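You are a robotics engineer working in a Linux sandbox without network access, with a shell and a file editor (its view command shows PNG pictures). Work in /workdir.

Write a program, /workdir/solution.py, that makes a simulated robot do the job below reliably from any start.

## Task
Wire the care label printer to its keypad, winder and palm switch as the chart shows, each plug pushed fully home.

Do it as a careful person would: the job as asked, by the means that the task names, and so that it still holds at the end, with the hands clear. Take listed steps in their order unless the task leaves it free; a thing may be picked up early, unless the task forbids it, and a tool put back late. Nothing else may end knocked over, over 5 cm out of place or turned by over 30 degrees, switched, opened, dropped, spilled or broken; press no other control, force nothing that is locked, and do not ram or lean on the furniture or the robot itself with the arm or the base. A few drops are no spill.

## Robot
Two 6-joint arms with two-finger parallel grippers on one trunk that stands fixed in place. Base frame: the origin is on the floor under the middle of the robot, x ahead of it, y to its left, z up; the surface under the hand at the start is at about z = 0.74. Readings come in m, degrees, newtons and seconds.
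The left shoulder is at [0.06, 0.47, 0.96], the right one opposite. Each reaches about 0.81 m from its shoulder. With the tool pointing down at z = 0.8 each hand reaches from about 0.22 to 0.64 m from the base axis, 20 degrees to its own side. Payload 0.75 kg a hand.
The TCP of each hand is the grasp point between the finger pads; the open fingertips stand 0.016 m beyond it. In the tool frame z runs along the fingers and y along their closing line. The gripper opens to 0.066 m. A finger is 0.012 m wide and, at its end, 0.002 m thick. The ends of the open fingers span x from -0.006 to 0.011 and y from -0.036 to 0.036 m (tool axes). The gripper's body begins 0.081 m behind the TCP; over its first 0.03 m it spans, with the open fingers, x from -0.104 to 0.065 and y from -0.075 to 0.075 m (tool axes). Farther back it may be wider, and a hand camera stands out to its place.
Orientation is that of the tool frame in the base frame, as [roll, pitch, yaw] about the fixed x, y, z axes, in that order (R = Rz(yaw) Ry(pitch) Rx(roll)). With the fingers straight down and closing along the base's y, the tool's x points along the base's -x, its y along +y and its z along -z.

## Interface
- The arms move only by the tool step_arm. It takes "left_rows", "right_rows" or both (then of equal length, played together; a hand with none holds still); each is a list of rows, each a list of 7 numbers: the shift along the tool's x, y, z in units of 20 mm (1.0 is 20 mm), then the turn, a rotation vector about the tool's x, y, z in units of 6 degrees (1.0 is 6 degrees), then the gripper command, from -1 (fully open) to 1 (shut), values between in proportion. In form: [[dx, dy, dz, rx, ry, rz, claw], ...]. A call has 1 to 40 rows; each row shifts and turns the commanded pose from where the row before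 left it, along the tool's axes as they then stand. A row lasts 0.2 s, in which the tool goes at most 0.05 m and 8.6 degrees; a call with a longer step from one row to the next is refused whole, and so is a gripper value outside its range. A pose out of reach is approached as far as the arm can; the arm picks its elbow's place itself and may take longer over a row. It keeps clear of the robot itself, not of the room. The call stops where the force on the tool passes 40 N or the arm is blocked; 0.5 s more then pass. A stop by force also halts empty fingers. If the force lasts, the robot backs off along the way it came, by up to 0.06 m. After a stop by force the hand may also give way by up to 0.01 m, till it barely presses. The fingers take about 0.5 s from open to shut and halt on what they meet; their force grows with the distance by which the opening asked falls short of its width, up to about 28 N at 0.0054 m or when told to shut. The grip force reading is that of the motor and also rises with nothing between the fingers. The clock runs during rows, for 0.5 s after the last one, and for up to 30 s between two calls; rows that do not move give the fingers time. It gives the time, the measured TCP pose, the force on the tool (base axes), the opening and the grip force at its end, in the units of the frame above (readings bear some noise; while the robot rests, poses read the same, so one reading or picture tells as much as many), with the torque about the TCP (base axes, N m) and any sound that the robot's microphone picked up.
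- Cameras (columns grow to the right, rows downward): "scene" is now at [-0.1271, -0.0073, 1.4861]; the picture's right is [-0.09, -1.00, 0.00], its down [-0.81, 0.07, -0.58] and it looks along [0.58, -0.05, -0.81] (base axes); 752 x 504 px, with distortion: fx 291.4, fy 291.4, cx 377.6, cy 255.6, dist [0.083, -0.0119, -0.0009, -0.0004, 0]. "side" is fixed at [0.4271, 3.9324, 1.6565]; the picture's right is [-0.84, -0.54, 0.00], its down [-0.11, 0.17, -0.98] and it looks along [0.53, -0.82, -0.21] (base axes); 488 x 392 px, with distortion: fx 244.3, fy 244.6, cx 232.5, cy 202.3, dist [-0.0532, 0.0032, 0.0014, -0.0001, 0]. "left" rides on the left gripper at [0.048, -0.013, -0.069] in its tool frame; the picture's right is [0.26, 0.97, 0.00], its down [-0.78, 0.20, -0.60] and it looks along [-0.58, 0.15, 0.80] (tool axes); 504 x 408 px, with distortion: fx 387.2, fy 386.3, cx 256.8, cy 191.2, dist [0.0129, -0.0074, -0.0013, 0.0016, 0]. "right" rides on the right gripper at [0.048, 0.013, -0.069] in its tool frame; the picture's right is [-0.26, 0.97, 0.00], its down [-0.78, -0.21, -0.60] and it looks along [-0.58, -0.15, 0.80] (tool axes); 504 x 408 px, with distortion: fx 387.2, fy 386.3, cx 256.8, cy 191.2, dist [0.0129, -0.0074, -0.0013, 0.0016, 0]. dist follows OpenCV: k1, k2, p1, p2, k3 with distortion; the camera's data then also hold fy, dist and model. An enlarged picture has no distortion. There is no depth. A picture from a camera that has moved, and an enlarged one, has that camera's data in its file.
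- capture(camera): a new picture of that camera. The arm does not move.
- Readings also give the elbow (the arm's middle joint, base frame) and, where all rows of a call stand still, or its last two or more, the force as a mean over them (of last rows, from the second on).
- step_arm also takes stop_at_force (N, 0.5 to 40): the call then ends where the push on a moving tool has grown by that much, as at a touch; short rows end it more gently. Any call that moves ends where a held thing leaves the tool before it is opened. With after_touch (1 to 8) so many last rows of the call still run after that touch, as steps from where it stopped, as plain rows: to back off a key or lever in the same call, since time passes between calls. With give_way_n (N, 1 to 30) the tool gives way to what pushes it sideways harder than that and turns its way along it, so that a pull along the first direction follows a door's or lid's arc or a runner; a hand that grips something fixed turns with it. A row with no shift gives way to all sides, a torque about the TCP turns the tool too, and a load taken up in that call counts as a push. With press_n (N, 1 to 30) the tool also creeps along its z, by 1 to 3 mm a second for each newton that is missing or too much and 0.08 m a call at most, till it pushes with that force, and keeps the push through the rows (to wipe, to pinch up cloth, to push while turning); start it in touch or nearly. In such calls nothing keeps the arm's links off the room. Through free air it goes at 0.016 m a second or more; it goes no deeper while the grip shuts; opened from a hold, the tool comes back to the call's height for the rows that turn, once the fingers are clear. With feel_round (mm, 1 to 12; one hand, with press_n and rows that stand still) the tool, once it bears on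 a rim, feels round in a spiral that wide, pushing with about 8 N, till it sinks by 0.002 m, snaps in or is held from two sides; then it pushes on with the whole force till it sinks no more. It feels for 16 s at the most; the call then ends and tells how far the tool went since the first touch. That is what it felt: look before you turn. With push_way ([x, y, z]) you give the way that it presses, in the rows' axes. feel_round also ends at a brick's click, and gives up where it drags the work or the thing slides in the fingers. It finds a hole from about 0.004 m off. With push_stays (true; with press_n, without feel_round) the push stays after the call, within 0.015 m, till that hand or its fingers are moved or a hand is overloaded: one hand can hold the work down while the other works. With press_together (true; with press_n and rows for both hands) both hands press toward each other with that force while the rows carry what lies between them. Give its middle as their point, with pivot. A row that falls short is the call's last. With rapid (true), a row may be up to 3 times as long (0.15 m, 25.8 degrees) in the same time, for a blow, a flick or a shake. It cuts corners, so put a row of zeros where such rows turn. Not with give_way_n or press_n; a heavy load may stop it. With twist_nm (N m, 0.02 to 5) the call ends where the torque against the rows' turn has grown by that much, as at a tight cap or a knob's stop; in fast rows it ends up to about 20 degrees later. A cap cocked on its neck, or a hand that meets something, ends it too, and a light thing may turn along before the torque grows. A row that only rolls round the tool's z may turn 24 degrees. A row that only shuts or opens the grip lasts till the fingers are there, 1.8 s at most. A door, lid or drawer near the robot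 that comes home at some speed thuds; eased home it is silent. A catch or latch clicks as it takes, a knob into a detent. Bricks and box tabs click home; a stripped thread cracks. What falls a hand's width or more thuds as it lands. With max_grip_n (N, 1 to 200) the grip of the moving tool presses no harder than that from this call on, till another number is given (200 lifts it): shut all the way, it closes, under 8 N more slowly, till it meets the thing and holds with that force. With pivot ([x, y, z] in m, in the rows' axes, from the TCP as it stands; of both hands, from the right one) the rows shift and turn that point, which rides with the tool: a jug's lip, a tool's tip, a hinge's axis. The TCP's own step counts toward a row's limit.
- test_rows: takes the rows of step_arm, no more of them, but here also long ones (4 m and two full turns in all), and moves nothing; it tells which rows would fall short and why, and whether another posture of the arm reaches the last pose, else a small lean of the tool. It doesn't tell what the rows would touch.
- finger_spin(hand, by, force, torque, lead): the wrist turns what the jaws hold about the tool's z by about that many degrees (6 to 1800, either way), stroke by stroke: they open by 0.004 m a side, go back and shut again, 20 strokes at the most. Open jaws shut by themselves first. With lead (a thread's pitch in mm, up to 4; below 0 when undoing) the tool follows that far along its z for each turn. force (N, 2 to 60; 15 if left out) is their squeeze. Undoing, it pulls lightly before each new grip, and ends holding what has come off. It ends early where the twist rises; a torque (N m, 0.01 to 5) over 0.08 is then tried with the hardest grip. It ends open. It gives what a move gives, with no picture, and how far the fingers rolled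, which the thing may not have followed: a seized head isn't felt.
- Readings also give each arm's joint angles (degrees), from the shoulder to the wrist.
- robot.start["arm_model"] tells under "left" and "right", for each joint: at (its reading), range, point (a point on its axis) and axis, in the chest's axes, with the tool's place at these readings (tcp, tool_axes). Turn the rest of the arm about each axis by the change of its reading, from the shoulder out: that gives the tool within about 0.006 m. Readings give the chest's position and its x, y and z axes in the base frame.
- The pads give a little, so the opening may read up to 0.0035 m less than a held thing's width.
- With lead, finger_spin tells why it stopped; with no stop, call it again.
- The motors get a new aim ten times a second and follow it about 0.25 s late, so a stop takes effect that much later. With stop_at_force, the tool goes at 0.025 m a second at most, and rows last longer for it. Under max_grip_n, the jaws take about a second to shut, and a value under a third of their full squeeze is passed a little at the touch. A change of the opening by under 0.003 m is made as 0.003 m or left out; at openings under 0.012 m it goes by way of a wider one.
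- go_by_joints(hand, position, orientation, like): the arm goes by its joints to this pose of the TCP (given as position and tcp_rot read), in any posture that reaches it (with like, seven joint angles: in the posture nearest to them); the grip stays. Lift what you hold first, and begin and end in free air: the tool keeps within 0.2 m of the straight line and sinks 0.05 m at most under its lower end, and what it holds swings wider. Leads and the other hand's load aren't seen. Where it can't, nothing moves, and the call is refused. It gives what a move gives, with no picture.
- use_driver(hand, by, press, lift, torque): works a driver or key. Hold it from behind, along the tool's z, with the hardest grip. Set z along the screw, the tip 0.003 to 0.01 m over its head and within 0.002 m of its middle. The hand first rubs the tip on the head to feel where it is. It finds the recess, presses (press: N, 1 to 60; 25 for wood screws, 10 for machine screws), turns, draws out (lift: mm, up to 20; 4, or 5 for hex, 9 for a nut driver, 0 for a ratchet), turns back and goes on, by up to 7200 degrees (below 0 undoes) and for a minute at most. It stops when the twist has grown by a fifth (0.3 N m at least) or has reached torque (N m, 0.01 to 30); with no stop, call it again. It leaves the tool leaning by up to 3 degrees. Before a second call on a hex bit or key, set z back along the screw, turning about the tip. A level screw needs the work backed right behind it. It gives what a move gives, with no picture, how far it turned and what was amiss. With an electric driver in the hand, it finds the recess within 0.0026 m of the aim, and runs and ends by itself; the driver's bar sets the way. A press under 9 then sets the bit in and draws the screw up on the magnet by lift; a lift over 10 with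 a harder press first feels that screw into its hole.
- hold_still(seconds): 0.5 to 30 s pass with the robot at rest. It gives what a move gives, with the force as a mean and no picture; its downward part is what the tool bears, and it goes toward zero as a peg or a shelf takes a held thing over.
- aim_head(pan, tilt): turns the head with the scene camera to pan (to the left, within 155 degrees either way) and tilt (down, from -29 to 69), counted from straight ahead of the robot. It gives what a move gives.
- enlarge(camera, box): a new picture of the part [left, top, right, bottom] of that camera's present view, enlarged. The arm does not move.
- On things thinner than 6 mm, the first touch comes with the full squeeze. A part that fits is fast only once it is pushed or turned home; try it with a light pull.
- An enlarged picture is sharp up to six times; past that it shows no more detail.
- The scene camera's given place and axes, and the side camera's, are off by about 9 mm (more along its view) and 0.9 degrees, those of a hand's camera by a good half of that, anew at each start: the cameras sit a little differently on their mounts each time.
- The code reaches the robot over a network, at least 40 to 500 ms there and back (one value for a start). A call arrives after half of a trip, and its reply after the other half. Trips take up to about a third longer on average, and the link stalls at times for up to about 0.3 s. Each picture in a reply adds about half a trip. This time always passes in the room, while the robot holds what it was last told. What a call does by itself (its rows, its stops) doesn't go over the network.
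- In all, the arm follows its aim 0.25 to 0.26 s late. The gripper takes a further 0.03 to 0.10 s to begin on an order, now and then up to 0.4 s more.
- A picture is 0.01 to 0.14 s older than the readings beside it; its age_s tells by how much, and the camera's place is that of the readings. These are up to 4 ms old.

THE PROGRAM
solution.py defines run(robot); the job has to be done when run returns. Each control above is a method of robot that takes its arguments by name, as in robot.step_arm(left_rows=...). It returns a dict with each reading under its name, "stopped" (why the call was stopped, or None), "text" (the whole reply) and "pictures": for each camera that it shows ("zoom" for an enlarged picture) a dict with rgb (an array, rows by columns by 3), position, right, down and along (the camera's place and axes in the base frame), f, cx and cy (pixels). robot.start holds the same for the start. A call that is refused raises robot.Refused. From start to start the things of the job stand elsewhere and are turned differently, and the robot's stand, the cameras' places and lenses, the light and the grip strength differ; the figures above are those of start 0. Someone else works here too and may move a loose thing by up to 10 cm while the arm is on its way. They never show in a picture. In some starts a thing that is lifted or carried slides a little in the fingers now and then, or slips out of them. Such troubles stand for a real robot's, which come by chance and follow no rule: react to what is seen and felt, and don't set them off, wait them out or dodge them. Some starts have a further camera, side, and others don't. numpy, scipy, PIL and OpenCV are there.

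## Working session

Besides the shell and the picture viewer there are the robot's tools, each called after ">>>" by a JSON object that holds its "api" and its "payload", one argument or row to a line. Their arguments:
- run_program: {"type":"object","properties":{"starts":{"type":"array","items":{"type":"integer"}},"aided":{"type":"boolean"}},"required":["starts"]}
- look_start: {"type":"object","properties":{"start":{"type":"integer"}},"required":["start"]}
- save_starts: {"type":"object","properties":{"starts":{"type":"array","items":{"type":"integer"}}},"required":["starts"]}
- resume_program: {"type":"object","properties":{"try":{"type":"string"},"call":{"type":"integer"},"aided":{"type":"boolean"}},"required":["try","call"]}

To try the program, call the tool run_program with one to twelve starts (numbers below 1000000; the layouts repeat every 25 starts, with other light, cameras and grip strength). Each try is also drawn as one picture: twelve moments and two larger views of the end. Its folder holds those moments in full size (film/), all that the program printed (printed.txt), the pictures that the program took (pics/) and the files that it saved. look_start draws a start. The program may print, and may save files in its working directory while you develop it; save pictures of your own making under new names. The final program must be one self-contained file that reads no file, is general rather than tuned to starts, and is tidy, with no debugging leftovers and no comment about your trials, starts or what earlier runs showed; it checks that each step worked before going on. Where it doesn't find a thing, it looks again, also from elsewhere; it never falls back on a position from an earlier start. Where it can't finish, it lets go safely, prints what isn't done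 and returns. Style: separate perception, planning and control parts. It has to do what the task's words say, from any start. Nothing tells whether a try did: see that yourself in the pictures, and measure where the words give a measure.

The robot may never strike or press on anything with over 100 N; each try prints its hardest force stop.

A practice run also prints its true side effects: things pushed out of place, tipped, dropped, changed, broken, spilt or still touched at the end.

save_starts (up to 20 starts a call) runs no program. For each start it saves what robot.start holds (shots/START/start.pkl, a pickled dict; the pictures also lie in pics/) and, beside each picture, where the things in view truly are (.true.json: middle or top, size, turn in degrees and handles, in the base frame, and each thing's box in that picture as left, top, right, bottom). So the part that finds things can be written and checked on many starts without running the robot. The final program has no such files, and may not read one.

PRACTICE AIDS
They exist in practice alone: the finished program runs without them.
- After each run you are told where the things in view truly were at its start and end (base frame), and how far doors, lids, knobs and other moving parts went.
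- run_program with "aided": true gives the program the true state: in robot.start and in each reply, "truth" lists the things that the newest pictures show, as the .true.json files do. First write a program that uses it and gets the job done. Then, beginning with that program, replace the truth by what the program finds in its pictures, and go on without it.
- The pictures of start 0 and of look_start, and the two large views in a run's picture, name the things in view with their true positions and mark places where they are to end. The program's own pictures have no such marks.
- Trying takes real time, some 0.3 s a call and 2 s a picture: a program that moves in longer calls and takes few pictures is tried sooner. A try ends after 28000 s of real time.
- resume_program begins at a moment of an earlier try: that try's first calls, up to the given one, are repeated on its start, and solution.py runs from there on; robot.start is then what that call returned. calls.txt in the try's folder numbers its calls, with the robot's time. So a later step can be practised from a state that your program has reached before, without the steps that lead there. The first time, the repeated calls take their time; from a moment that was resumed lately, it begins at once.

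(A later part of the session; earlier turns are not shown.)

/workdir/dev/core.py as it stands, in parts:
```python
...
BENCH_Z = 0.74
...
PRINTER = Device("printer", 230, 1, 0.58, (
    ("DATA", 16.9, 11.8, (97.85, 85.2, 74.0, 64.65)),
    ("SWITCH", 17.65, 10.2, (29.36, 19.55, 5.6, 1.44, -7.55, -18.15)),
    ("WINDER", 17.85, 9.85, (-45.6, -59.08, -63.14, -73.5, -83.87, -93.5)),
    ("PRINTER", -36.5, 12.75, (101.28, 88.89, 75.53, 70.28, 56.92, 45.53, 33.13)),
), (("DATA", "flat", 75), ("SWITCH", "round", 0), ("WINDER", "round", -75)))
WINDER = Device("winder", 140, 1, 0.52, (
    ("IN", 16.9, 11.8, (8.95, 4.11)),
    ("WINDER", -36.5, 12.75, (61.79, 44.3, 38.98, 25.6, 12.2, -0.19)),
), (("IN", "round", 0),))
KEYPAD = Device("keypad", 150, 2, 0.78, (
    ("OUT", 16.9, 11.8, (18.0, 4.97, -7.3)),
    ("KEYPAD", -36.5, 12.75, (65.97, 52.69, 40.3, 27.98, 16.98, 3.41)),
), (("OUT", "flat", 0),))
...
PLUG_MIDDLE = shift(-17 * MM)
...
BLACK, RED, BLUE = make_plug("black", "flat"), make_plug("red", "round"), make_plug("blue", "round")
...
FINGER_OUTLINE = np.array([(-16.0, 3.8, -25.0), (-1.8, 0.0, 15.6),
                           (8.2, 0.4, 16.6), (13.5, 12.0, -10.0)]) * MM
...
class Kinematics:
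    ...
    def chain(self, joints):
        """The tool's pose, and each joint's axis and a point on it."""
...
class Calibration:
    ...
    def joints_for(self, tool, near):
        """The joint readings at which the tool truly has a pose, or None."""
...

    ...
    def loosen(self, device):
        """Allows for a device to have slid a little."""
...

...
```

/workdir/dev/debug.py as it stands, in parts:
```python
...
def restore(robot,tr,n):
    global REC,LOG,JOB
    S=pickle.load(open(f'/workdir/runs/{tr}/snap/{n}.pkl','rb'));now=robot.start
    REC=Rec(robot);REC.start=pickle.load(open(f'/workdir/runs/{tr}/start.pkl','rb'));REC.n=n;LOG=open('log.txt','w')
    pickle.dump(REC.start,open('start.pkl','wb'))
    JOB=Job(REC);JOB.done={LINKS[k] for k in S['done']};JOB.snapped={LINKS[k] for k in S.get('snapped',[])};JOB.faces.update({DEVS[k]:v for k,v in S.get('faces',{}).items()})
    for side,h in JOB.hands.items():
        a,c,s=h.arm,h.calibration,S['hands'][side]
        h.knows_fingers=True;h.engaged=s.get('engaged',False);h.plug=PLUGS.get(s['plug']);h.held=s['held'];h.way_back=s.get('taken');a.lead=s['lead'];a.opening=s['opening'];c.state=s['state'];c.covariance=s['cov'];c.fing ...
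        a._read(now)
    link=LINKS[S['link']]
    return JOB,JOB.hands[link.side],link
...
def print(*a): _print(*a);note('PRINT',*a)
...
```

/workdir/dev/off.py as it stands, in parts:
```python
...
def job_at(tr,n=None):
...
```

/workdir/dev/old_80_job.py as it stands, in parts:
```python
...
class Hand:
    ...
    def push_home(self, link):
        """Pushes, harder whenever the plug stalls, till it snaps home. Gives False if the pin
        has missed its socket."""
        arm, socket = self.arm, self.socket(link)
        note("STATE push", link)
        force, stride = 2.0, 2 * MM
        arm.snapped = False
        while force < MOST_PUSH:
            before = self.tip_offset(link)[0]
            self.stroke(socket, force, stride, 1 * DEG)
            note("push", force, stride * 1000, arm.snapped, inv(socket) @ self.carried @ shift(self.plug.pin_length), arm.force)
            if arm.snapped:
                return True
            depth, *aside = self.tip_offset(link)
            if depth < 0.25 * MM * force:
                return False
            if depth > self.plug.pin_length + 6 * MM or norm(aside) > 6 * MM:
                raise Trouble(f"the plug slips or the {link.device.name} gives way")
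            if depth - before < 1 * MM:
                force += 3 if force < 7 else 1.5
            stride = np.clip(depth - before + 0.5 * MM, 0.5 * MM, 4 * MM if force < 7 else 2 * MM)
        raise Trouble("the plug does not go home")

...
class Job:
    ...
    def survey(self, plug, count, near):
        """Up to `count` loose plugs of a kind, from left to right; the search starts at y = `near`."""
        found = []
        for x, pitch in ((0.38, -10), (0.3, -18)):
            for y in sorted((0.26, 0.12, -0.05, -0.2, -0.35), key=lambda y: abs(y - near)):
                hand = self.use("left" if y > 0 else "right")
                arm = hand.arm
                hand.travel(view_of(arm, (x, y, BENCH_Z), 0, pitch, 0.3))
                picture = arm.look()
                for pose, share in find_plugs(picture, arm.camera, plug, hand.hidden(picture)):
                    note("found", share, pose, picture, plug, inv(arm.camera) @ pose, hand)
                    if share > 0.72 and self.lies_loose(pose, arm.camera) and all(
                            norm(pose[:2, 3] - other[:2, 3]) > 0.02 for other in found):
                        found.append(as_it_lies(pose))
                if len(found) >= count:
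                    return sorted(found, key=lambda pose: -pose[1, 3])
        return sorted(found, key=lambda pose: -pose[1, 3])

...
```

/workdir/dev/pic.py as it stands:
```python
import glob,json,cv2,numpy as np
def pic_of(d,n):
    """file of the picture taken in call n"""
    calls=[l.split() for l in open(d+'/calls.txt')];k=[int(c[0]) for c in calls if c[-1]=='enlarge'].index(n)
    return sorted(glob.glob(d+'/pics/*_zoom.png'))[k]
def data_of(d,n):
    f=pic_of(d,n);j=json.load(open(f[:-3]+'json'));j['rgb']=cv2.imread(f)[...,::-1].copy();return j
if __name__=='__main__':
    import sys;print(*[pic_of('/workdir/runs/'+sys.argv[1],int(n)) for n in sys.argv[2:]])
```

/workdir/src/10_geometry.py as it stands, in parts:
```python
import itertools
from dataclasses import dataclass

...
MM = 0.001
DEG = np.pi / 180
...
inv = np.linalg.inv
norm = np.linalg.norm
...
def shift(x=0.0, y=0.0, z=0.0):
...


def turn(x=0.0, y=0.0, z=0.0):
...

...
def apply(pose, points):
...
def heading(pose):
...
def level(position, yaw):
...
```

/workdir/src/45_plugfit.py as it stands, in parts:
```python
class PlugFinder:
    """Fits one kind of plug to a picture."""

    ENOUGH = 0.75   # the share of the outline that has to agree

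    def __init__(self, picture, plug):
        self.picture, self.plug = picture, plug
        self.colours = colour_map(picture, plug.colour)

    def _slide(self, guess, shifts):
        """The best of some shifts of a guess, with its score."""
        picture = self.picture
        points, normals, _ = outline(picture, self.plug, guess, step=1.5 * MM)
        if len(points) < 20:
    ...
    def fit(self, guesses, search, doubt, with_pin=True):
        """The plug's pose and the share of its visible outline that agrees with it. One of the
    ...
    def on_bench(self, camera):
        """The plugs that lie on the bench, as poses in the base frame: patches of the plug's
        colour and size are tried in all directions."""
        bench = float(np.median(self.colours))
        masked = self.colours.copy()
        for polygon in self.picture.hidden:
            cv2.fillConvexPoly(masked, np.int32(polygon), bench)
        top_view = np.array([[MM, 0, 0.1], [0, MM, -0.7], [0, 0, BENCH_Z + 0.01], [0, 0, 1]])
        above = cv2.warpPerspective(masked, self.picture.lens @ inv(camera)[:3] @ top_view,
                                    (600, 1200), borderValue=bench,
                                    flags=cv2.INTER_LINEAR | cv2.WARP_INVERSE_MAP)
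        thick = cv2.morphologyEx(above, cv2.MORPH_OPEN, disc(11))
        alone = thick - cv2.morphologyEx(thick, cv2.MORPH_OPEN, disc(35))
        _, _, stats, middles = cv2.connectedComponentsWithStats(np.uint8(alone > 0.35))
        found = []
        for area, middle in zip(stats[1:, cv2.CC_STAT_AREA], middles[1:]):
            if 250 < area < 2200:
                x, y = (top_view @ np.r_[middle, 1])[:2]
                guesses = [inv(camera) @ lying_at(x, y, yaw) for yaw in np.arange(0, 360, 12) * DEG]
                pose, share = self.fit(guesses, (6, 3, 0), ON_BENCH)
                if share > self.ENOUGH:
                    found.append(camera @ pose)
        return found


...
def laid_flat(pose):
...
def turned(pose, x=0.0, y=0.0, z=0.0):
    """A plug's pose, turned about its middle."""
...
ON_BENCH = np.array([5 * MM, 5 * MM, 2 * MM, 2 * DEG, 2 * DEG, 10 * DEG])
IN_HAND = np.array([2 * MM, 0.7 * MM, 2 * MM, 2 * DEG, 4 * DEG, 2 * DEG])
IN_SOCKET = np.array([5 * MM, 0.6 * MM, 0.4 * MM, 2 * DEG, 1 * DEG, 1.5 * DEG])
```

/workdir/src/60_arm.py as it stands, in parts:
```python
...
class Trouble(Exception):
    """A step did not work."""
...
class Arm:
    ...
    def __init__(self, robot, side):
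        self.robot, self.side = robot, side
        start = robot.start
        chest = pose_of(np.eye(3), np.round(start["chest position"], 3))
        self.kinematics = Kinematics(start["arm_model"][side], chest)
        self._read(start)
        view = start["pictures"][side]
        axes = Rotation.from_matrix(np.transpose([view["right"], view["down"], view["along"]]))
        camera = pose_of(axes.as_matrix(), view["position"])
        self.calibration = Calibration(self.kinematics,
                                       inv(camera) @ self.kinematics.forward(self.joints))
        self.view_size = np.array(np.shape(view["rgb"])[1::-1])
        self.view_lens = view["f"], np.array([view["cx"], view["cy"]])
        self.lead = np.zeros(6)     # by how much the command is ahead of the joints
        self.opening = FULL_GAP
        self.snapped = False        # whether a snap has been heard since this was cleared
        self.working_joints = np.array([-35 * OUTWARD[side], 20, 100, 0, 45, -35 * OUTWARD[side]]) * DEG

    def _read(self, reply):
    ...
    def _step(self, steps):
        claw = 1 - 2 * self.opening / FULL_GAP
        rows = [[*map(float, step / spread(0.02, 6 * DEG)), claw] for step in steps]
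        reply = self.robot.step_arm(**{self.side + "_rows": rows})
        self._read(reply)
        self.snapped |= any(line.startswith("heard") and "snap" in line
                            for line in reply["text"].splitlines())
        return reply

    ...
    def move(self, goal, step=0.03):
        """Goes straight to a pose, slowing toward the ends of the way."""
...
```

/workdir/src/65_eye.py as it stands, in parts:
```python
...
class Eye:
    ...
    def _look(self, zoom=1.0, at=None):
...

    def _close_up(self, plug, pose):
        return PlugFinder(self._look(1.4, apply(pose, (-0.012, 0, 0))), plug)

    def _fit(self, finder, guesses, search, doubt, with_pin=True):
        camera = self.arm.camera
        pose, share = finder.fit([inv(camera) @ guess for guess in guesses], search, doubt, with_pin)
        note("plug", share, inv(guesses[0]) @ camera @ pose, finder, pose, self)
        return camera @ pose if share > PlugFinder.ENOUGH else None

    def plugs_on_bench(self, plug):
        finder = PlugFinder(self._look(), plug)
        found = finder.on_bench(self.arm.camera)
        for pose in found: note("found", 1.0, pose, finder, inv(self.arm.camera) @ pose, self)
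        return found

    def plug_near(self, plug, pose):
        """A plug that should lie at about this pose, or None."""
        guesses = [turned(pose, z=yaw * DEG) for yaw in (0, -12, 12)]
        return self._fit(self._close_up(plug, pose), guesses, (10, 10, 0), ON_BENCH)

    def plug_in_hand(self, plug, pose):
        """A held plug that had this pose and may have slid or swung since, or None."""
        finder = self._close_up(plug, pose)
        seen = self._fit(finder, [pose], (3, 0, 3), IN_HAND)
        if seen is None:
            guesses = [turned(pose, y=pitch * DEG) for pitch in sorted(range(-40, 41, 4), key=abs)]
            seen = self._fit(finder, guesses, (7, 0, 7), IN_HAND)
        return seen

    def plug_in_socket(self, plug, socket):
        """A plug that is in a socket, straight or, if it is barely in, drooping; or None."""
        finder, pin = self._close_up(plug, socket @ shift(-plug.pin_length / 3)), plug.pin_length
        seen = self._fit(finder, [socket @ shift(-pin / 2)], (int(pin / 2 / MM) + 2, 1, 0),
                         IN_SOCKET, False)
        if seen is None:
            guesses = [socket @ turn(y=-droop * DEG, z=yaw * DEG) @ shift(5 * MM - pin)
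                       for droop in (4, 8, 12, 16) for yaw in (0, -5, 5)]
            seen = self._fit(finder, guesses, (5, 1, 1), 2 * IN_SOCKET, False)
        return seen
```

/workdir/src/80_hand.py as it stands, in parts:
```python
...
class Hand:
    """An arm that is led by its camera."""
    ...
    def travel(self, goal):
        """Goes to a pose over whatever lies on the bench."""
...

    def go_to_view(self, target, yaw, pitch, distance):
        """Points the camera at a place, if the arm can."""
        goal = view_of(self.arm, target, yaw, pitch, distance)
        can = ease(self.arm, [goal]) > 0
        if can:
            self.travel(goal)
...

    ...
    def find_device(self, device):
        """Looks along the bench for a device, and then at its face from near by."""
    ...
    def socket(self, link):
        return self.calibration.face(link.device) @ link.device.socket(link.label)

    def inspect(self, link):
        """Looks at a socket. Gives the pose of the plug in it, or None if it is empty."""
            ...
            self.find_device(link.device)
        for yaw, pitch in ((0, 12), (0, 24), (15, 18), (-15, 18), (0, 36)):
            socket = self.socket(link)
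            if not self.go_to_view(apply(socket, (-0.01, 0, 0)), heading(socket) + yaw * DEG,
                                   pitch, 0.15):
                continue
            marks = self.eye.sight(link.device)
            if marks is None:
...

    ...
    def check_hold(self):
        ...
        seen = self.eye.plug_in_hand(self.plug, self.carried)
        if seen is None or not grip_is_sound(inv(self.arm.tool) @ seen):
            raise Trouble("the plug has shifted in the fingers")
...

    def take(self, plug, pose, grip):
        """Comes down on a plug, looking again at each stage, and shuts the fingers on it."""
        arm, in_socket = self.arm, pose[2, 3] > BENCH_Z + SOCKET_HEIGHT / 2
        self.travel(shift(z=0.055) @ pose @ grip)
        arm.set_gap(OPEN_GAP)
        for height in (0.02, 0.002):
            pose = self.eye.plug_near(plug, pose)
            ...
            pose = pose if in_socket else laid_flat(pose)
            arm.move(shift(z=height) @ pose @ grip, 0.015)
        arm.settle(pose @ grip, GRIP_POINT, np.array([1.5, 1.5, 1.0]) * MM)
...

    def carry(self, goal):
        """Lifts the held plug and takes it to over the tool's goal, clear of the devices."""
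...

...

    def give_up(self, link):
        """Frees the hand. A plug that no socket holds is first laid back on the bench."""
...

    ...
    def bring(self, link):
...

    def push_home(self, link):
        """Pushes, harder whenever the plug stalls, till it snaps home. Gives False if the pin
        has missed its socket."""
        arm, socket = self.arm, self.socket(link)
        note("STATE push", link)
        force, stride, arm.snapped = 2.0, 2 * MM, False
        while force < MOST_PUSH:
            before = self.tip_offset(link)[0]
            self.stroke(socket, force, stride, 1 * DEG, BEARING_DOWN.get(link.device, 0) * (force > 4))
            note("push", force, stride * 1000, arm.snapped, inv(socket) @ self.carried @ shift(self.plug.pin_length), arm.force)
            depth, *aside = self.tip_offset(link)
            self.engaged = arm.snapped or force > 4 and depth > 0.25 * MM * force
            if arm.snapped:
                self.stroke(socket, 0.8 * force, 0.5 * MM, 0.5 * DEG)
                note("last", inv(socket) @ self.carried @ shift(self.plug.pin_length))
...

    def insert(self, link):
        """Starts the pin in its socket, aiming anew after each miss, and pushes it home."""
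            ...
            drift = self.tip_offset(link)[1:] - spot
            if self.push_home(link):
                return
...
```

```bash
cd /workdir
python3 - <<'EOF'
def sub(path, old, new, n=1):
    s=open(path).read(); assert s.count(old)==n,(path,old,s.count(old)); open(path,'w').write(s.replace(old,new))
# ---- arm
sub('src/60_arm.py','''        self.snapped = False        # whether a snap has been heard since this was cleared
        self.working_joints = np.array([-35 * OUTWARD[side], 20, 100, 0, 45, -35 * OUTWARD[side]]) * DEG
''','''        self.heard = set()          # the sounds so far; whoever waits for one takes it out first
        inward = -35 * OUTWARD[side]
        self.working_joints = np.radians([inward, 20, 100, 0, 45, inward])
''')
sub('src/60_arm.py','''        self.snapped |= any(line.startswith("heard") and "snap" in line
                            for line in reply["text"].splitlines())
''','''        for line in reply["text"].splitlines():
            if line.startswith("heard"):
                self.heard.update(sound for sound in ("snap", "pop") if sound in line)
''')
# ---- eye
sub('src/45_plugfit.py','''    ENOUGH = 0.75   # the share of the outline that has to agree

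''','')
sub('src/45_plugfit.py','share > self.ENOUGH','share > 0.72')
s=open('src/65_eye.py').read();a=s.index('    def _close_up')
open('src/65_eye.py','w').write(s[:a]+'''    def _close_up(self, plug, pose):
        return PlugFinder(self._look(1.4, apply(pose, (-0.012, 0, 0))), plug)

    def _fit(self, finder, guesses, search, doubt, least, with_pin=True):
        """The best fit, or None if less than the share `least` of its outline agrees."""
        camera = self.arm.camera
        guesses = [inv(camera) @ guess for guess in guesses]
        pose, share = finder.fit(guesses, search, doubt, with_pin)
        note("plug", share, inv(guesses[0]) @ pose, finder, pose, self)
        return camera @ pose if share > least else None

    def plugs_on_bench(self, plug):
        finder = PlugFinder(self._look(), plug)
        found = finder.on_bench(self.arm.camera)
        for pose in found: note("found", 1.0, pose, finder, inv(self.arm.camera) @ pose, self)
        return found

    def plug_near(self, plug, pose):
        """A plug that should lie at about this pose, or None."""
        guesses = [turned(pose, z=yaw * DEG) for yaw in (0, -12, 12)]
        return self._fit(self._close_up(plug, pose), guesses, (10, 10, 0), ON_BENCH, 0.6)

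    def plug_in_hand(self, plug, pose):
        """A held plug that had this pose and may have slid or swung since, or None."""
        finder = self._close_up(plug, pose)
        seen = self._fit(finder, [pose], (3, 0, 3), IN_HAND, 0.8)
        if seen is None:
            guesses = [turned(pose, y=pitch * DEG) for pitch in sorted(range(-40, 41, 4), key=abs)]
            seen = self._fit(finder, guesses, (7, 0, 7), IN_HAND, 0.65)
        return seen

    def plug_in_socket(self, plug, socket):
        """A plug that is in a socket, straight or, if it is barely in, drooping; or None."""
        finder, pin = self._close_up(plug, socket @ shift(-plug.pin_length / 3)), plug.pin_length
        seen = self._fit(finder, [socket @ shift(-pin / 2)], (int(pin / 2 / MM) + 2, 1, 0),
                         IN_SOCKET, 0.6, with_pin=False)
        if seen is None:
            guesses = [socket @ turn(y=-droop * DEG, z=yaw * DEG) @ shift(4 * MM - pin)
                       for droop in (4, 8, 12, 16) for yaw in (0, -5, 5)]
            seen = self._fit(finder, guesses, (3, 1, 1), 2 * IN_SOCKET, 0.6, with_pin=False)
        return seen


''')
EOF
cat > src/70_planning.py <<'EOF'
# ======================================================================================
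# Planning: what goes where, and the hand's poses for it
# ======================================================================================

@dataclass(frozen=True, eq=False)
class Link:
    """One plug, the socket that the chart gives it and the hand on that side."""
    plug: Plug
    device: Device
    label: str
    side: str

    def socket(self, face):
        return face @ self.device.socket(self.label)

    def __str__(self):
        return f"{self.plug.colour} plug in {self.label} of the {self.device.name}"


# The chart, lead by lead; a lead's left socket comes first.
CHART = (
    (Link(BLACK, KEYPAD, "OUT", "left"), Link(BLACK, PRINTER, "DATA", "right")),
    (Link(BLUE, PRINTER, "WINDER", "right"), Link(BLUE, WINDER, "IN", "right")),
    (Link(RED, PRINTER, "SWITCH", "right"),),
)

# Where along the bench each device is looked for, in this order.
SEARCH_Y = {KEYPAD: (0.1, 0.22, 0.0), PRINTER: (-0.14, -0.02, -0.26), WINDER: (-0.37, -0.49, -0.25)}

OUTWARD = {"left": 1, "right": -1}
GRIP_POINT = np.array([2.3, 0, 12.3]) * MM   # between the pads, in the tool's frame
CARRY_Z = BENCH_Z + 0.075
TRAVEL_Z = BENCH_Z + 0.12
ROCKING_POINT = {"round": -17 * MM, "flat": 4 * MM}   # along the plug's x


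def upright(pitch):
    """The tool pointing down and, by `pitch` degrees, ahead."""
    return turn(y=np.pi - pitch * DEG)


def at_height(pose, z):
    return shift(z=z - pose[2, 3]) @ pose


def parking(side):
    return level((0.33, 0.36 * OUTWARD[side], BENCH_Z + 0.26), 0) @ upright(5)


def view_of(arm, target, yaw, pitch, distance):
    """The tool's pose from which its camera looks at a point."""
    camera = inv(arm.calibration.fingers)
    return level(target, yaw) @ upright(pitch) @ shift(*-camera[:3, 3] - distance * camera[:3, 2])


def ease(arm, poses):
    """How far, in degrees, the arm stays from being stretched and its wrist from being
    straight at these poses of the tool and on the way to them; below 0 where it won't do."""
    worst = 25.0
    for pose in poses + [at_height(pose, TRAVEL_Z) for pose in poses if pose[2, 3] < TRAVEL_Z]:
        joints = arm.calibration.joints_for(pose, arm.working_joints)
        if joints is None:
            return -np.inf
        _, shoulder, elbow, _, wrist, _ = joints / DEG
        worst = min(worst, 2 * (68.5 - shoulder), elbow - 25, wrist + 7)
    return worst


def choose_grip(arm, plug_poses, liked=22, along=0.0, pitches=range(16, 45, 2)):
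    """The tool's pose, in the plug's frame, with which the arm best holds a plug in all these
    poses, or None. It is `along` ahead of the plug's middle, and pitched near to `liked`."""
    def grip(pitch):
        return shift(along) @ PLUG_MIDDLE @ upright(pitch) @ shift(*-GRIP_POINT)

    merits = {pitch: ease(arm, [pose @ grip(pitch) for pose in plug_poses]) for pitch in pitches}
    usable = [pitch for pitch in pitches if merits[pitch] > 0]
    return grip(max(usable, key=lambda p: merits[p] - 0.5 * abs(p - liked))) if usable else None


def grip_is_sound(grip):
    """Whether the tool, at this pose in a plug's frame, has it well between the pads, with
    enough of it standing out for the fingers to stay off a device."""
    along, _, up = apply(inv(PLUG_MIDDLE) @ grip, GRIP_POINT)
    return (abs(along) < 11 * MM and abs(up) < 5 * MM
            and apply(grip, FINGER_OUTLINE)[:, 0].max() < -5 * MM)


def rocking_stroke(plug, depth, stride, rocking):
    """The poses, in its socket's frame, of a plug that goes on by a stride and is rocked up,
    down and sideways so that it does not bind."""
    pivot = shift(ROCKING_POINT[plug.kind])
    shares = np.linspace(0, 1, 9)
    return [shift(depth + stride * share) @ pivot
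            @ turn(y=2 * rocking * np.sin(phase), z=rocking * np.sin(2 * phase)) @ inv(pivot)
            for share, phase in zip(shares, 2 * np.pi * shares)]


def in_order(links, sockets, plugs):
    """A lead's two links, the one first that leaves the lead most slack to its other plug."""
    boots = [[apply(pose, (-0.046, 0, 0)) for pose in poses] for poses in (sockets, plugs)]
    spans = [norm(boots[0][k] - boots[1][1 - k]) for k in (0, 1)]
    return links if spans[0] <= spans[1] else links[::-1]


def clear_of(faces, pose, goal, reach):
    """The two poses drawn back so far that a tip `reach` ahead of them passes in front of
    the devices on the way from one to the other."""
    ends = np.array([apply(p, (reach, 0, 0)) for p in (pose, goal)])
    tips = np.linspace(*ends, 20)
    back = 0.0
    for device, face in faces.items():
        local = apply(inv(face), tips)
        before = np.abs(local[:, 1]) < device.width / 2 * MM + 0.025
        back = max(back, np.max(local[before, 0] + 0.012, initial=0))
    return shift(-back) @ pose, shift(-back) @ goal


def overhang(plug, pose, sockets):
    """How far a plug on the bench reaches in under the plugs in these sockets; 0 if it doesn't."""
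    ends = [apply(inv(socket) @ pose, [(plug.pin_length, 0, 0), (0, 0, 0), (-0.034, 0, 0)])
            for socket in sockets]
    return max([0.0] + [x + 0.052 for x, y, _ in itertools.chain(*ends) if abs(y) < 0.035])


def lies_loose(pose, camera, faces, sockets):
    """Whether what looks like a plug on the bench is neither a part of a device nor a plug in
    one of these sockets."""
    middle = (pose @ PLUG_MIDDLE)[:3, 3]
    ray = (middle - camera[:3, 3]) / norm(middle - camera[:3, 3])
    for device, face in faces.items():
        x, y, _ = apply(inv(face), middle)
        if x > -0.005 and abs(y) < device.width / 2 * MM + 0.03:
            return False
    return all(norm(np.cross((socket @ PLUG_MIDDLE)[:3, 3] - camera[:3, 3], ray)) > 0.014
               for socket in sockets)


EOF
python3 - <<'EOF'
def sub(path, old, new, n=1):
    s=open(path).read(); assert s.count(old)==n,(path,old,s.count(old)); open(path,'w').write(s.replace(old,new))
P='src/80_hand.py'
sub(P,'can = ease(self.arm, [goal]) > 0','can = ease(self.arm, [goal]) > 4')
sub(P,'return self.calibration.face(link.device) @ link.device.socket(link.label)','return link.socket(self.calibration.face(link.device))')
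sub(P,'''        for yaw, pitch in ((0, 12), (0, 24), (15, 18), (-15, 18), (0, 36)):
            socket = self.socket(link)
            if not self.go_to_view(apply(socket, (-0.01, 0, 0)), heading(socket) + yaw * DEG,
                                   pitch, 0.15):
                continue
''','''        for aside, pitch in ((0, 12), (0, 24), (15, 18), (30, 24), (-15, 18), (15, 36)):
            socket = self.socket(link)
            yaw = heading(socket) - aside * OUTWARD[self.arm.side] * DEG
            if not self.go_to_view(apply(socket, (-0.01, 0, 0)), yaw, pitch, 0.15):
                continue
''')
sub(P,'grip_is_sound(inv(self.arm.tool) @ seen)','grip_is_sound(inv(seen) @ self.arm.tool)')
sub(P,'''        self.travel(shift(z=0.055) @ pose @ grip)
''','''        self.travel(pose @ grip @ shift(z=-0.06))
''')
sub(P,'for height in (0.02, 0.002):','for distance in (0.022, 0.002):')
sub(P,'arm.move(shift(z=height) @ pose @ grip, 0.015)','arm.move(pose @ grip @ shift(z=-distance), 0.015)')
sub(P,'''    def carry(self, goal):''','''    def draw_back(self, distance):
        """Takes the held plug toward the robot, just over the bench."""
        self.way_back = shift(-distance) @ self.way_back
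        self.arm.move(shift(z=6 * MM) @ self.arm.tool, 0.01)
        self.arm.move(shift(z=6 * MM) @ self.way_back, 0.01)

    def carry(self, goal):''')
sub(P,'''    def push_home(self, link):
        """Pushes, harder whenever the plug stalls, till it snaps home. Gives False if the pin
        has missed its socket."""''','''    def push_home(self, link, bearing):
        """Pushes, harder whenever the plug stalls, till it snaps home; the share `bearing` of
        the push is added downward. Gives False if the pin has missed its socket."""''')
sub(P,'''        force, stride, arm.snapped = 2.0, 2 * MM, False
''','''        force, stride = 2.0, 2 * MM
        arm.heard.discard("snap")
''')
sub(P,'BEARING_DOWN.get(link.device, 0) * (force > 4))','bearing if force > 4 else 0)')
sub(P,'stride * 1000, arm.snapped,','stride * 1000, "snap" in arm.heard,')
sub(P,'''            self.engaged = arm.snapped or force > 4 and depth > 0.25 * MM * force
            if arm.snapped:
''','''            self.engaged = force > 4 and depth > 0.25 * MM * force
            if "snap" in arm.heard:
                self.engaged = True
''')
sub(P,'def insert(self, link):','def insert(self, link, bearing):')
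sub(P,'if self.push_home(link):','if self.push_home(link, bearing):')
EOF
cat > src/90_job.py <<'EOF'
# ======================================================================================
# The job
# ======================================================================================

TRIES = 9                       # for each plug
MOST_SLIDE = 0.032              # how far the pushes may move a device in all
BEARING_DOWN = {KEYPAD: 0.25}   # this share of the push, downward, keeps a light device in place


def note(*things):
    pass


class Job:
    def __init__(self, robot):
        self.faces = {}
        self.hands = {side: Hand(robot, side, self.faces) for side in OUTWARD}
        self.order = list(itertools.chain(*CHART))
        self.tries = Counter()
        self.slid = Counter()   # how far each device has given way
        self.pushed_at = {}     # where a device stood when it was last pushed on
        self.snapped = set()    # the links whose plug was heard to snap home
        self.done = set()       # the links whose plug was home when it was last seen
        self.checked = set()    # those of them that were seen after the last plug was handled

    def use(self, side):
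        """A hand, once the other one is out of its way."""
        for other, hand in self.hands.items():
            if other != side:
                hand.park()
        return self.hands[side]

    def filled_sockets(self):
        return [link.socket(self.faces[link.device]) for link in self.done]

    def survey(self, plug, count, near):
        """Up to `count` loose plugs of a kind, from left to right. The search starts at the
        y `near` and widens from there."""
        found = []
        for x, pitch in ((0.38, -10), (0.3, -18), (0.46, 10)):
            for y in sorted((0.26, 0.12, -0.05, -0.2, -0.35), key=lambda y: abs(y - near)):
                hand = self.use("left" if y > 0 else "right")
                hand.go_to_view((x, y, BENCH_Z), 0, pitch, 0.3)
                for pose in hand.eye.plugs_on_bench(plug):
                    if lies_loose(pose, hand.arm.camera, self.faces, self.filled_sockets()) and all(
                            norm(pose[:2, 3] - other[:2, 3]) > 0.02 for other in found):
                        found.append(laid_flat(pose))
                if len(found) >= count:
                    return sorted(found, key=lambda pose: -pose[1, 3])
        return sorted(found, key=lambda pose: -pose[1, 3])

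    def plan_order(self, lead):
        """Settles which of a lead's two plugs goes in first."""
        sockets = [link.socket(self.faces[link.device]) for link in lead]
        plugs = self.survey(lead[0].plug, 2, sockets[0][1, 3])
        if len(plugs) == 2:
            first = self.order.index(lead[0])
            self.order[first:first + 2] = in_order(lead, sockets, plugs)

    def fetch(self, link):
        """Finds a link's plug on the bench and takes it, each time by another part."""
        lead = next(lead for lead in CHART if link in lead)
        socket = self.hands[link.side].socket(link)
        plugs = self.survey(link.plug, sum(other not in self.done for other in lead), socket[1, 3])
        if not plugs:
            raise Trouble("no loose plug is to be seen")
        pose = plugs[0 if link is lead[0] else -1]
        hand = self.use(link.side)
        under = overhang(link.plug, pose, self.filled_sockets())
        along = (0, 0, -5 * MM, 5 * MM)[(self.tries[link] - 1) % 4]
        grip = choose_grip(hand.arm, [pose, socket], 44 if under else 22, along)
        if grip is None:
            raise Trouble("the plug lies out of reach")
        hand.take(link.plug, pose, grip)
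        if under:
            hand.draw_back(under)

    def is_home(self, link, pose):
        gap = -(inv(self.hands[link.side].socket(link)) @ pose)[0, 3]
        return gap < (2.5 * MM if link in self.snapped else 1.2 * MM)

    def attend(self, link):
        """Looks at a link's socket and does what is left to do there."""
        hand, device = self.use(link.side), link.device
        self.done.discard(link)
        pose = hand.inspect(link)
        if device in self.pushed_at:
            moved = norm((self.pushed_at.pop(device) - self.faces[device])[:2, 3])
            self.slid[device] += min(moved, 0.015) if moved > 2.5 * MM else 0
        if pose is not None and self.is_home(link, pose):
            self.done.add(link)
            self.checked.add(link)
            return
        if self.slid[device] > MOST_SLIDE:
            raise Trouble(f"the {device.name} would be pushed out of its place")
        self.checked.clear()
        self.snapped.discard(link)
        self.pushed_at[device] = self.faces[device]
        bearing = min(BEARING_DOWN.get(device, 0) + 30 * self.slid[device], 0.7)
        try:
            if pose is None:
                self.fetch(link)
                hand.bring(link)
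                hand.insert(link, bearing)
            else:
                hand.take(link.plug, pose, choose_grip(hand.arm, [hand.socket(link)]))
                if not hand.push_home(link, bearing):
                    hand.insert(link, bearing)
            self.snapped.add(link)
        finally:
            hand.calibration.loosen(device)
            hand.put_down(link)
            if "pop" in hand.arm.heard:
                hand.arm.heard.discard("pop")
                self.snapped &= {link}

    def next_link(self):
        """The link to attend to: one that is not done, taking turns after three tries, or else
        one that has not been seen since the last plug was handled."""
        waiting = [link for link in self.order
                   if link not in self.checked and self.tries[link] < TRIES]
        return min(waiting, default=None,
                   key=lambda link: (link in self.done, self.tries[link] // 3))

    def run(self):
        for side, device in (("left", KEYPAD), ("right", WINDER), ("right", PRINTER)):
            attempt(device.name, lambda: self.use(side).find_device(device))
        for lead in CHART:
            if len(lead) == 2 and all(link.device in self.faces for link in lead):
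                attempt("the leads", lambda: self.plan_order(lead))
        while link := self.next_link():
            self.tries[link] += 1
            attempt(link, lambda: self.attend(link))
            self.tries[link] -= link in self.done
        for side, hand in self.hands.items():
            attempt(f"the {side} hand", hand.park)
        for link in self.order:
            print("done:" if link in self.done else "NOT done:", link)


def attempt(subject, step):
    try:
        step()
    except Trouble as trouble:
        print(f"{subject}: {trouble}")


def run(robot):
    Job(robot).run()
EOF
python3 - <<'EOF'
def sub(path, old, new, n=1):
    s=open(path).read(); assert s.count(old)==n,(path,old,s.count(old)); open(path,'w').write(s.replace(old,new))
P='src/80_hand.py'
sub('src/10_geometry.py','from dataclasses','from collections import Counter\nfrom dataclasses')
sub(P,'def give_up(self, link):','def put_down(self, link):')
sub(P,'''    def go_to_view(''','''    def park(self):
        if norm((self.arm.tool - parking(self.arm.side))[:3, 3]) > 0.03:
            self.travel(parking(self.arm.side))

    def go_to_view(''')
sub('dev/debug.py','''    link=LINKS[S['link']]''','''    link=LINKS[S['link']];JOB.tries[link]=1''')
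EOF
dev/build.sh dev/debug.py; python3 -c "import solution"; sed -n '/def let_go/,/plugging in/p' src/80_hand.py
```

```text
    def let_go(self):
        arm = self.arm
        self.plug = None
        arm.relax()
        arm.set_gap(OPEN_GAP)
        arm.move(at_height(shift(-0.005) @ arm.tool, max(TRAVEL_Z, arm.tool[2, 3])), 0.02)
        arm.set_gap(FULL_GAP)

    def put_down(self, link):
        """Frees the hand. A plug that no socket holds is first laid back on the bench."""
        arm = self.arm
        try:
            if self.plug and arm.gap > 0.004 and not self.engaged:
                arm.relax()
                back = -self.tip_offset(link)[0] - 0.015
                if back < 0 and self.carried[2, 3] > BENCH_Z + 0.02:
                    arm.move(self.holding_at(self.carried @ shift(max(back, -0.06))), 0.01)
                if norm(arm.tool[:2, 3] - self.way_back[:2, 3]) > 0.01:
                    self.carry(self.way_back)
                arm.move(shift(z=2 * MM) @ self.way_back, 0.015)
        finally:
            self.let_go()

    # ---- plugging in
```

```bash
cd /workdir && ls && ls dev src && wc -l src/*.py solution.py
```

```text
dev
pics
runs
shots
solution.py
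src
start0
v
dev:
__pycache__
build.sh
common.py
core.py
debug.py
exp1.py
exp10.py
exp11.py
exp2.py
exp3.py
exp4.py
exp5.py
exp6.py
exp7.py
exp8.py
exp9.py
expc.py
facecal.py
facecal2.py
facecal3.py
facecal4.py
fingercal.py
font.py
font.txt
good_019.py
kin.py
kinerr.py
kinerr2.py
layouts.py
lib0.py
m.py
mont.py
off.py
old_80_job.py
p.py
pic.py
plot.py
plugcal.py
plugcal2.py
plugcal3.py
poses.pkl
poses2.pkl
poses3.pkl
st.pkl
stiff.py
sumlog.py
t.py
t_cmd.py
t_cmd2.py
t_cmd3.py
t_face.py
t_face2.py
t_fit.py
t_insp.py
t_ov.py
t_seat.py
t_sweep.py
t_track.py

src:
10_geometry.py
20_models.py
25_plugmodel.py
30_faces.py
40_plugs.py
45_plugfit.py
50_calibration.py
60_arm.py
65_eye.py
70_planning.py
80_hand.py
90_job.py
    71 src/10_geometry.py
    73 src/20_models.py
    53 src/25_plugmodel.py
   193 src/30_faces.py
   124 src/40_plugs.py
    99 src/45_plugfit.py
   143 src/50_calibration.py
   186 src/60_arm.py
    99 src/65_eye.py
   137 src/70_planning.py
   265 src/80_hand.py
   149 src/90_job.py
  1674 solution.py
  3266 total
```

```bash
cd /workdir && cat src/10_geometry.py src/20_models.py src/25_plugmodel.py
```

```text
import itertools
from collections import Counter
from dataclasses import dataclass

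import cv2
import numpy as np
from scipy.ndimage import map_coordinates
from scipy.optimize import least_squares
from scipy.spatial.transform import Rotation

MM = 0.001
DEG = np.pi / 180


# ======================================================================================
# Geometry. A pose is a 4 x 4 matrix; a twist is a shift and a rotation vector.
# ======================================================================================

inv = np.linalg.inv
norm = np.linalg.norm


def pose_of(rotation, position):
    pose = np.eye(4)
    pose[:3, :3], pose[:3, 3] = rotation, position
    return pose


def shift(x=0.0, y=0.0, z=0.0):
    return pose_of(np.eye(3), (x, y, z))


def turn(x=0.0, y=0.0, z=0.0):
    return pose_of(Rotation.from_rotvec((x, y, z)).as_matrix(), (0, 0, 0))


def from_twist(twist):
    return shift(*twist[:3]) @ turn(*twist[3:])


def to_twist(pose):
    return np.r_[pose[:3, 3], Rotation.from_matrix(pose[:3, :3]).as_rotvec()]


def apply(pose, points):
    return np.asarray(points) @ pose[:3, :3].T + pose[:3, 3]


def heading(pose):
    return np.arctan2(pose[1, 0], pose[0, 0])


def level(position, yaw):
    return shift(*position) @ turn(z=yaw)


def hull_of(pixels):
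    return cv2.convexHull(np.float32(pixels), clockwise=False, returnPoints=False).ravel()


def depth_inside(polygon, pixels):
    """How far inside a convex polygon from hull_of the pixels lie; below 0 outside."""
    along = np.roll(polygon, -1, axis=0) - polygon
    inward = np.c_[-along[:, 1], along[:, 0]] / np.maximum(norm(along, axis=1), 1e-9)[:, None]
    return (pixels @ inward.T - (polygon * inward).sum(axis=1)).min(axis=1)


def spread(length, angle):
    return np.array([length] * 3 + [angle] * 3)


# ======================================================================================
# What the things look like
# ======================================================================================

BENCH_Z = 0.74
SOCKET_HEIGHT = 0.045
DEVICE_ROW_X = 0.53     # about where the search for the devices begins

# Outlines of the capitals printed on the devices, in hundredths of their height.
GLYPHS = {
    "A": "101,0 80,0 72,26 33,26 25,0 4,0 40,100 65,100; 52,85 38,41 67,41",
    "C": "67,-1 49,-1 29,5 19,12 9,29 6,50 9,72 19,88 34,98 56,101 76,98 91,89 100,74 81,69 "
         "78,75 70,82 51,85 40,81 30,69 27,56 28,40 32,27 40,19 52,15 68,17 77,23 83,34 101,27 "
         "87,8",
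    "D": "85,87 95,72 99,51 96,32 88,17 79,8 64,2 10,0 10,100 61,99 75,94; 63,80 50,84 31,84 "
         "31,16 61,19 67,23 74,32 78,46 77,61 72,72",
    "E": "10,0 10,100 88,100 88,84 31,84 31,59 84,59 84,43 31,43 31,16 91,16 91,0",
    "H": "95,0 74,0 74,43 31,43 31,0 10,0 10,100 31,100 31,60 74,60 74,100 95,100",
    "I": "10,0 10,100 31,100 31,0",
    "K": "104,0 79,0 43,46 31,36 31,0 10,0 10,100 31,100 31,55 76,100 100,100 57,58",
    "N": "95,0 71,0 28,75 28,0 10,0 10,100 34,100 77,24 77,100 95,100",
    "O": "107,50 104,31 93,13 75,1 56,-1 35,2 19,12 9,29 6,50 9,72 19,88 35,98 56,101 78,98 "
         "94,88 104,72; 80,73 72,81 61,85 44,83 35,76 29,65 27,45 31,32 38,22 48,16 61,15 69,17 "
         "78,24 85,45 85,60",
    "P": "82,92 88,85 92,73 91,59 86,49 78,41 66,36 31,35 31,0 10,0 10,100 60,100 71,98; 69,77 "
         "58,83 31,84 31,51 56,51 65,54 70,63",
    "R": "102,0 78,0 55,38 31,38 31,0 10,0 10,100 71,99 80,97 90,90 97,75 96,60 87,48 75,42; "
         "74,77 63,83 31,84 31,54 61,54 70,57 75,65",
    "S": "84,9 67,1 42,-1 22,3 9,14 4,26 24,29 32,18 49,14 65,18 71,28 69,34 64,38 27,48 14,57 "
         "10,65 9,78 13,89 19,94 32,100 55,101 73,97 82,91 89,76 68,74 62,83 48,87 34,84 29,75 "
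         "31,69 36,65 72,55 86,46 91,29 89,16",
    "T": "87,100 87,84 55,84 55,0 34,0 34,84 2,84 2,100",
    "U": "20,9 14,16 9,31 9,100 30,100 31,29 40,18 52,15 65,18 74,29 75,100 96,100 96,32 88,13 "
         "75,3 58,-1 33,1",
    "W": "111,0 86,0 69,79 51,0 26,0 0,100 21,100 39,20 57,100 81,100 98,20 116,100 137,100",
    "Y": "59,0 38,0 38,41 2,100 24,100 48,58 73,100 95,100 59,41",
}


@dataclass(frozen=True)
class Device:
    """A device by its front face, in mm. Face frame: x into the device, y left, z up,
    with the origin in the middle of the row of sockets."""
    name: str
    width: float
    channel: int        # the colour channel in which panel, case and print differ most
    case_shade: float   # brightness of the case in that channel, the panel's being 1
    words: tuple        # text, baseline z, height, y of each letter
    sockets: tuple      # label, kind of plug, y

    def socket(self, label):
        return next(shift(y=y * MM) for name, _, y in self.sockets if name == label)


PANEL_Z = (-19.0, 32.0)
PANEL_SHARE = 0.92

PRINTER = Device("printer", 230, 1, 0.58, (
    ("DATA", 16.9, 11.8, (97.85, 85.2, 74.0, 64.65)),
    ("SWITCH", 17.65, 10.2, (29.36, 19.55, 5.6, 1.44, -7.55, -18.15)),
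    ("WINDER", 17.85, 9.85, (-45.6, -59.08, -63.14, -73.5, -83.87, -93.5)),
    ("PRINTER", -36.5, 12.75, (101.28, 88.89, 75.53, 70.28, 56.92, 45.53, 33.13)),
), (("DATA", "flat", 75), ("SWITCH", "round", 0), ("WINDER", "round", -75)))
WINDER = Device("winder", 140, 1, 0.52, (
    ("IN", 16.9, 11.8, (8.95, 4.11)),
    ("WINDER", -36.5, 12.75, (61.79, 44.3, 38.98, 25.6, 12.2, -0.19)),
), (("IN", "round", 0),))
KEYPAD = Device("keypad", 150, 2, 0.78, (
    ("OUT", 16.9, 11.8, (18.0, 4.97, -7.3)),
    ("KEYPAD", -36.5, 12.75, (65.97, 52.69, 40.3, 27.98, 16.98, 3.41)),
), (("OUT", "flat", 0),))


def ring(x, radius):
    angles = np.linspace(0, 2 * np.pi, 24, endpoint=False)
    return np.c_[np.full(24, x), radius * np.cos(angles), radius * np.sin(angles)]


def rounded_block(low, high, radius):
    ways = np.array([w for w in itertools.product(range(-3, 4), repeat=3)
                     if max(map(abs, w)) == 3], float)
    ways = ways / norm(ways, axis=1, keepdims=True) * radius
    corners = itertools.product(*zip(np.add(low, radius), np.subtract(high, radius)))
    middle = np.add(low, high) / 2
    return np.vstack([c + ways[np.all(ways * np.sign(c - middle) >= 0, axis=1)]
                      for c in map(np.array, corners)])


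@dataclass(frozen=True, eq=False)
class Plug:
    """A plug as convex clouds of points. Plug frame: x along the pin, y across the wide side,
    with the origin on the front of the body, so that it lies on the socket when home."""
    colour: str
    kind: str
    pin_length: float
    parts: dict


PLUG_WIDTH, PLUG_THICKNESS = 18 * MM, 15 * MM
PLUG_MIDDLE = shift(-17 * MM)


def make_plug(colour, kind):
    """The flat kind's short blade hardly shows behind the body, so it has no cloud."""
    parts = {"body": rounded_block((-34.2, -8.9, -7.4), (0, 8.9, 7.4), 3.25),
             "boot": np.vstack([ring(-34.2, 4.45), ring(-46, 2.95)]),
             "cord": np.vstack([ring(-46, 2.0), ring(-52, 2.0)])}
    if kind == "round":
        parts["pin"] = np.vstack([ring(0, 3)] + [ring(27 + 3 * np.sin(a), 3 * np.cos(a))
                                                 for a in np.radians([0, 20, 40, 60, 80, 89])])
    return Plug(colour, kind, {"round": 30, "flat": 9}[kind] * MM,
                {name: cloud * MM for name, cloud in parts.items()})


BLACK, RED, BLUE = make_plug("black", "flat"), make_plug("red", "round"), make_plug("blue", "round")

# One finger's outline as the hand camera sees it, in the tool frame with the grip shut:
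# down its front edge, along its end and up its back.
FINGER_OUTLINE = np.array([(-16.0, 3.8, -25.0), (-1.8, 0.0, 15.6),
                           (8.2, 0.4, 16.6), (13.5, 12.0, -10.0)]) * MM
FINGER_ROOT = np.array([(-24.0, 6.0, -48.0), (18.0, 5.0, -48.0), (18.0, 30.0, -30.0),
                        (-20.0, 30.0, -40.0)]) * MM
FINGER_END = np.array([3.2, 0.0, 16.0]) * MM
FULL_GAP = 0.066
```

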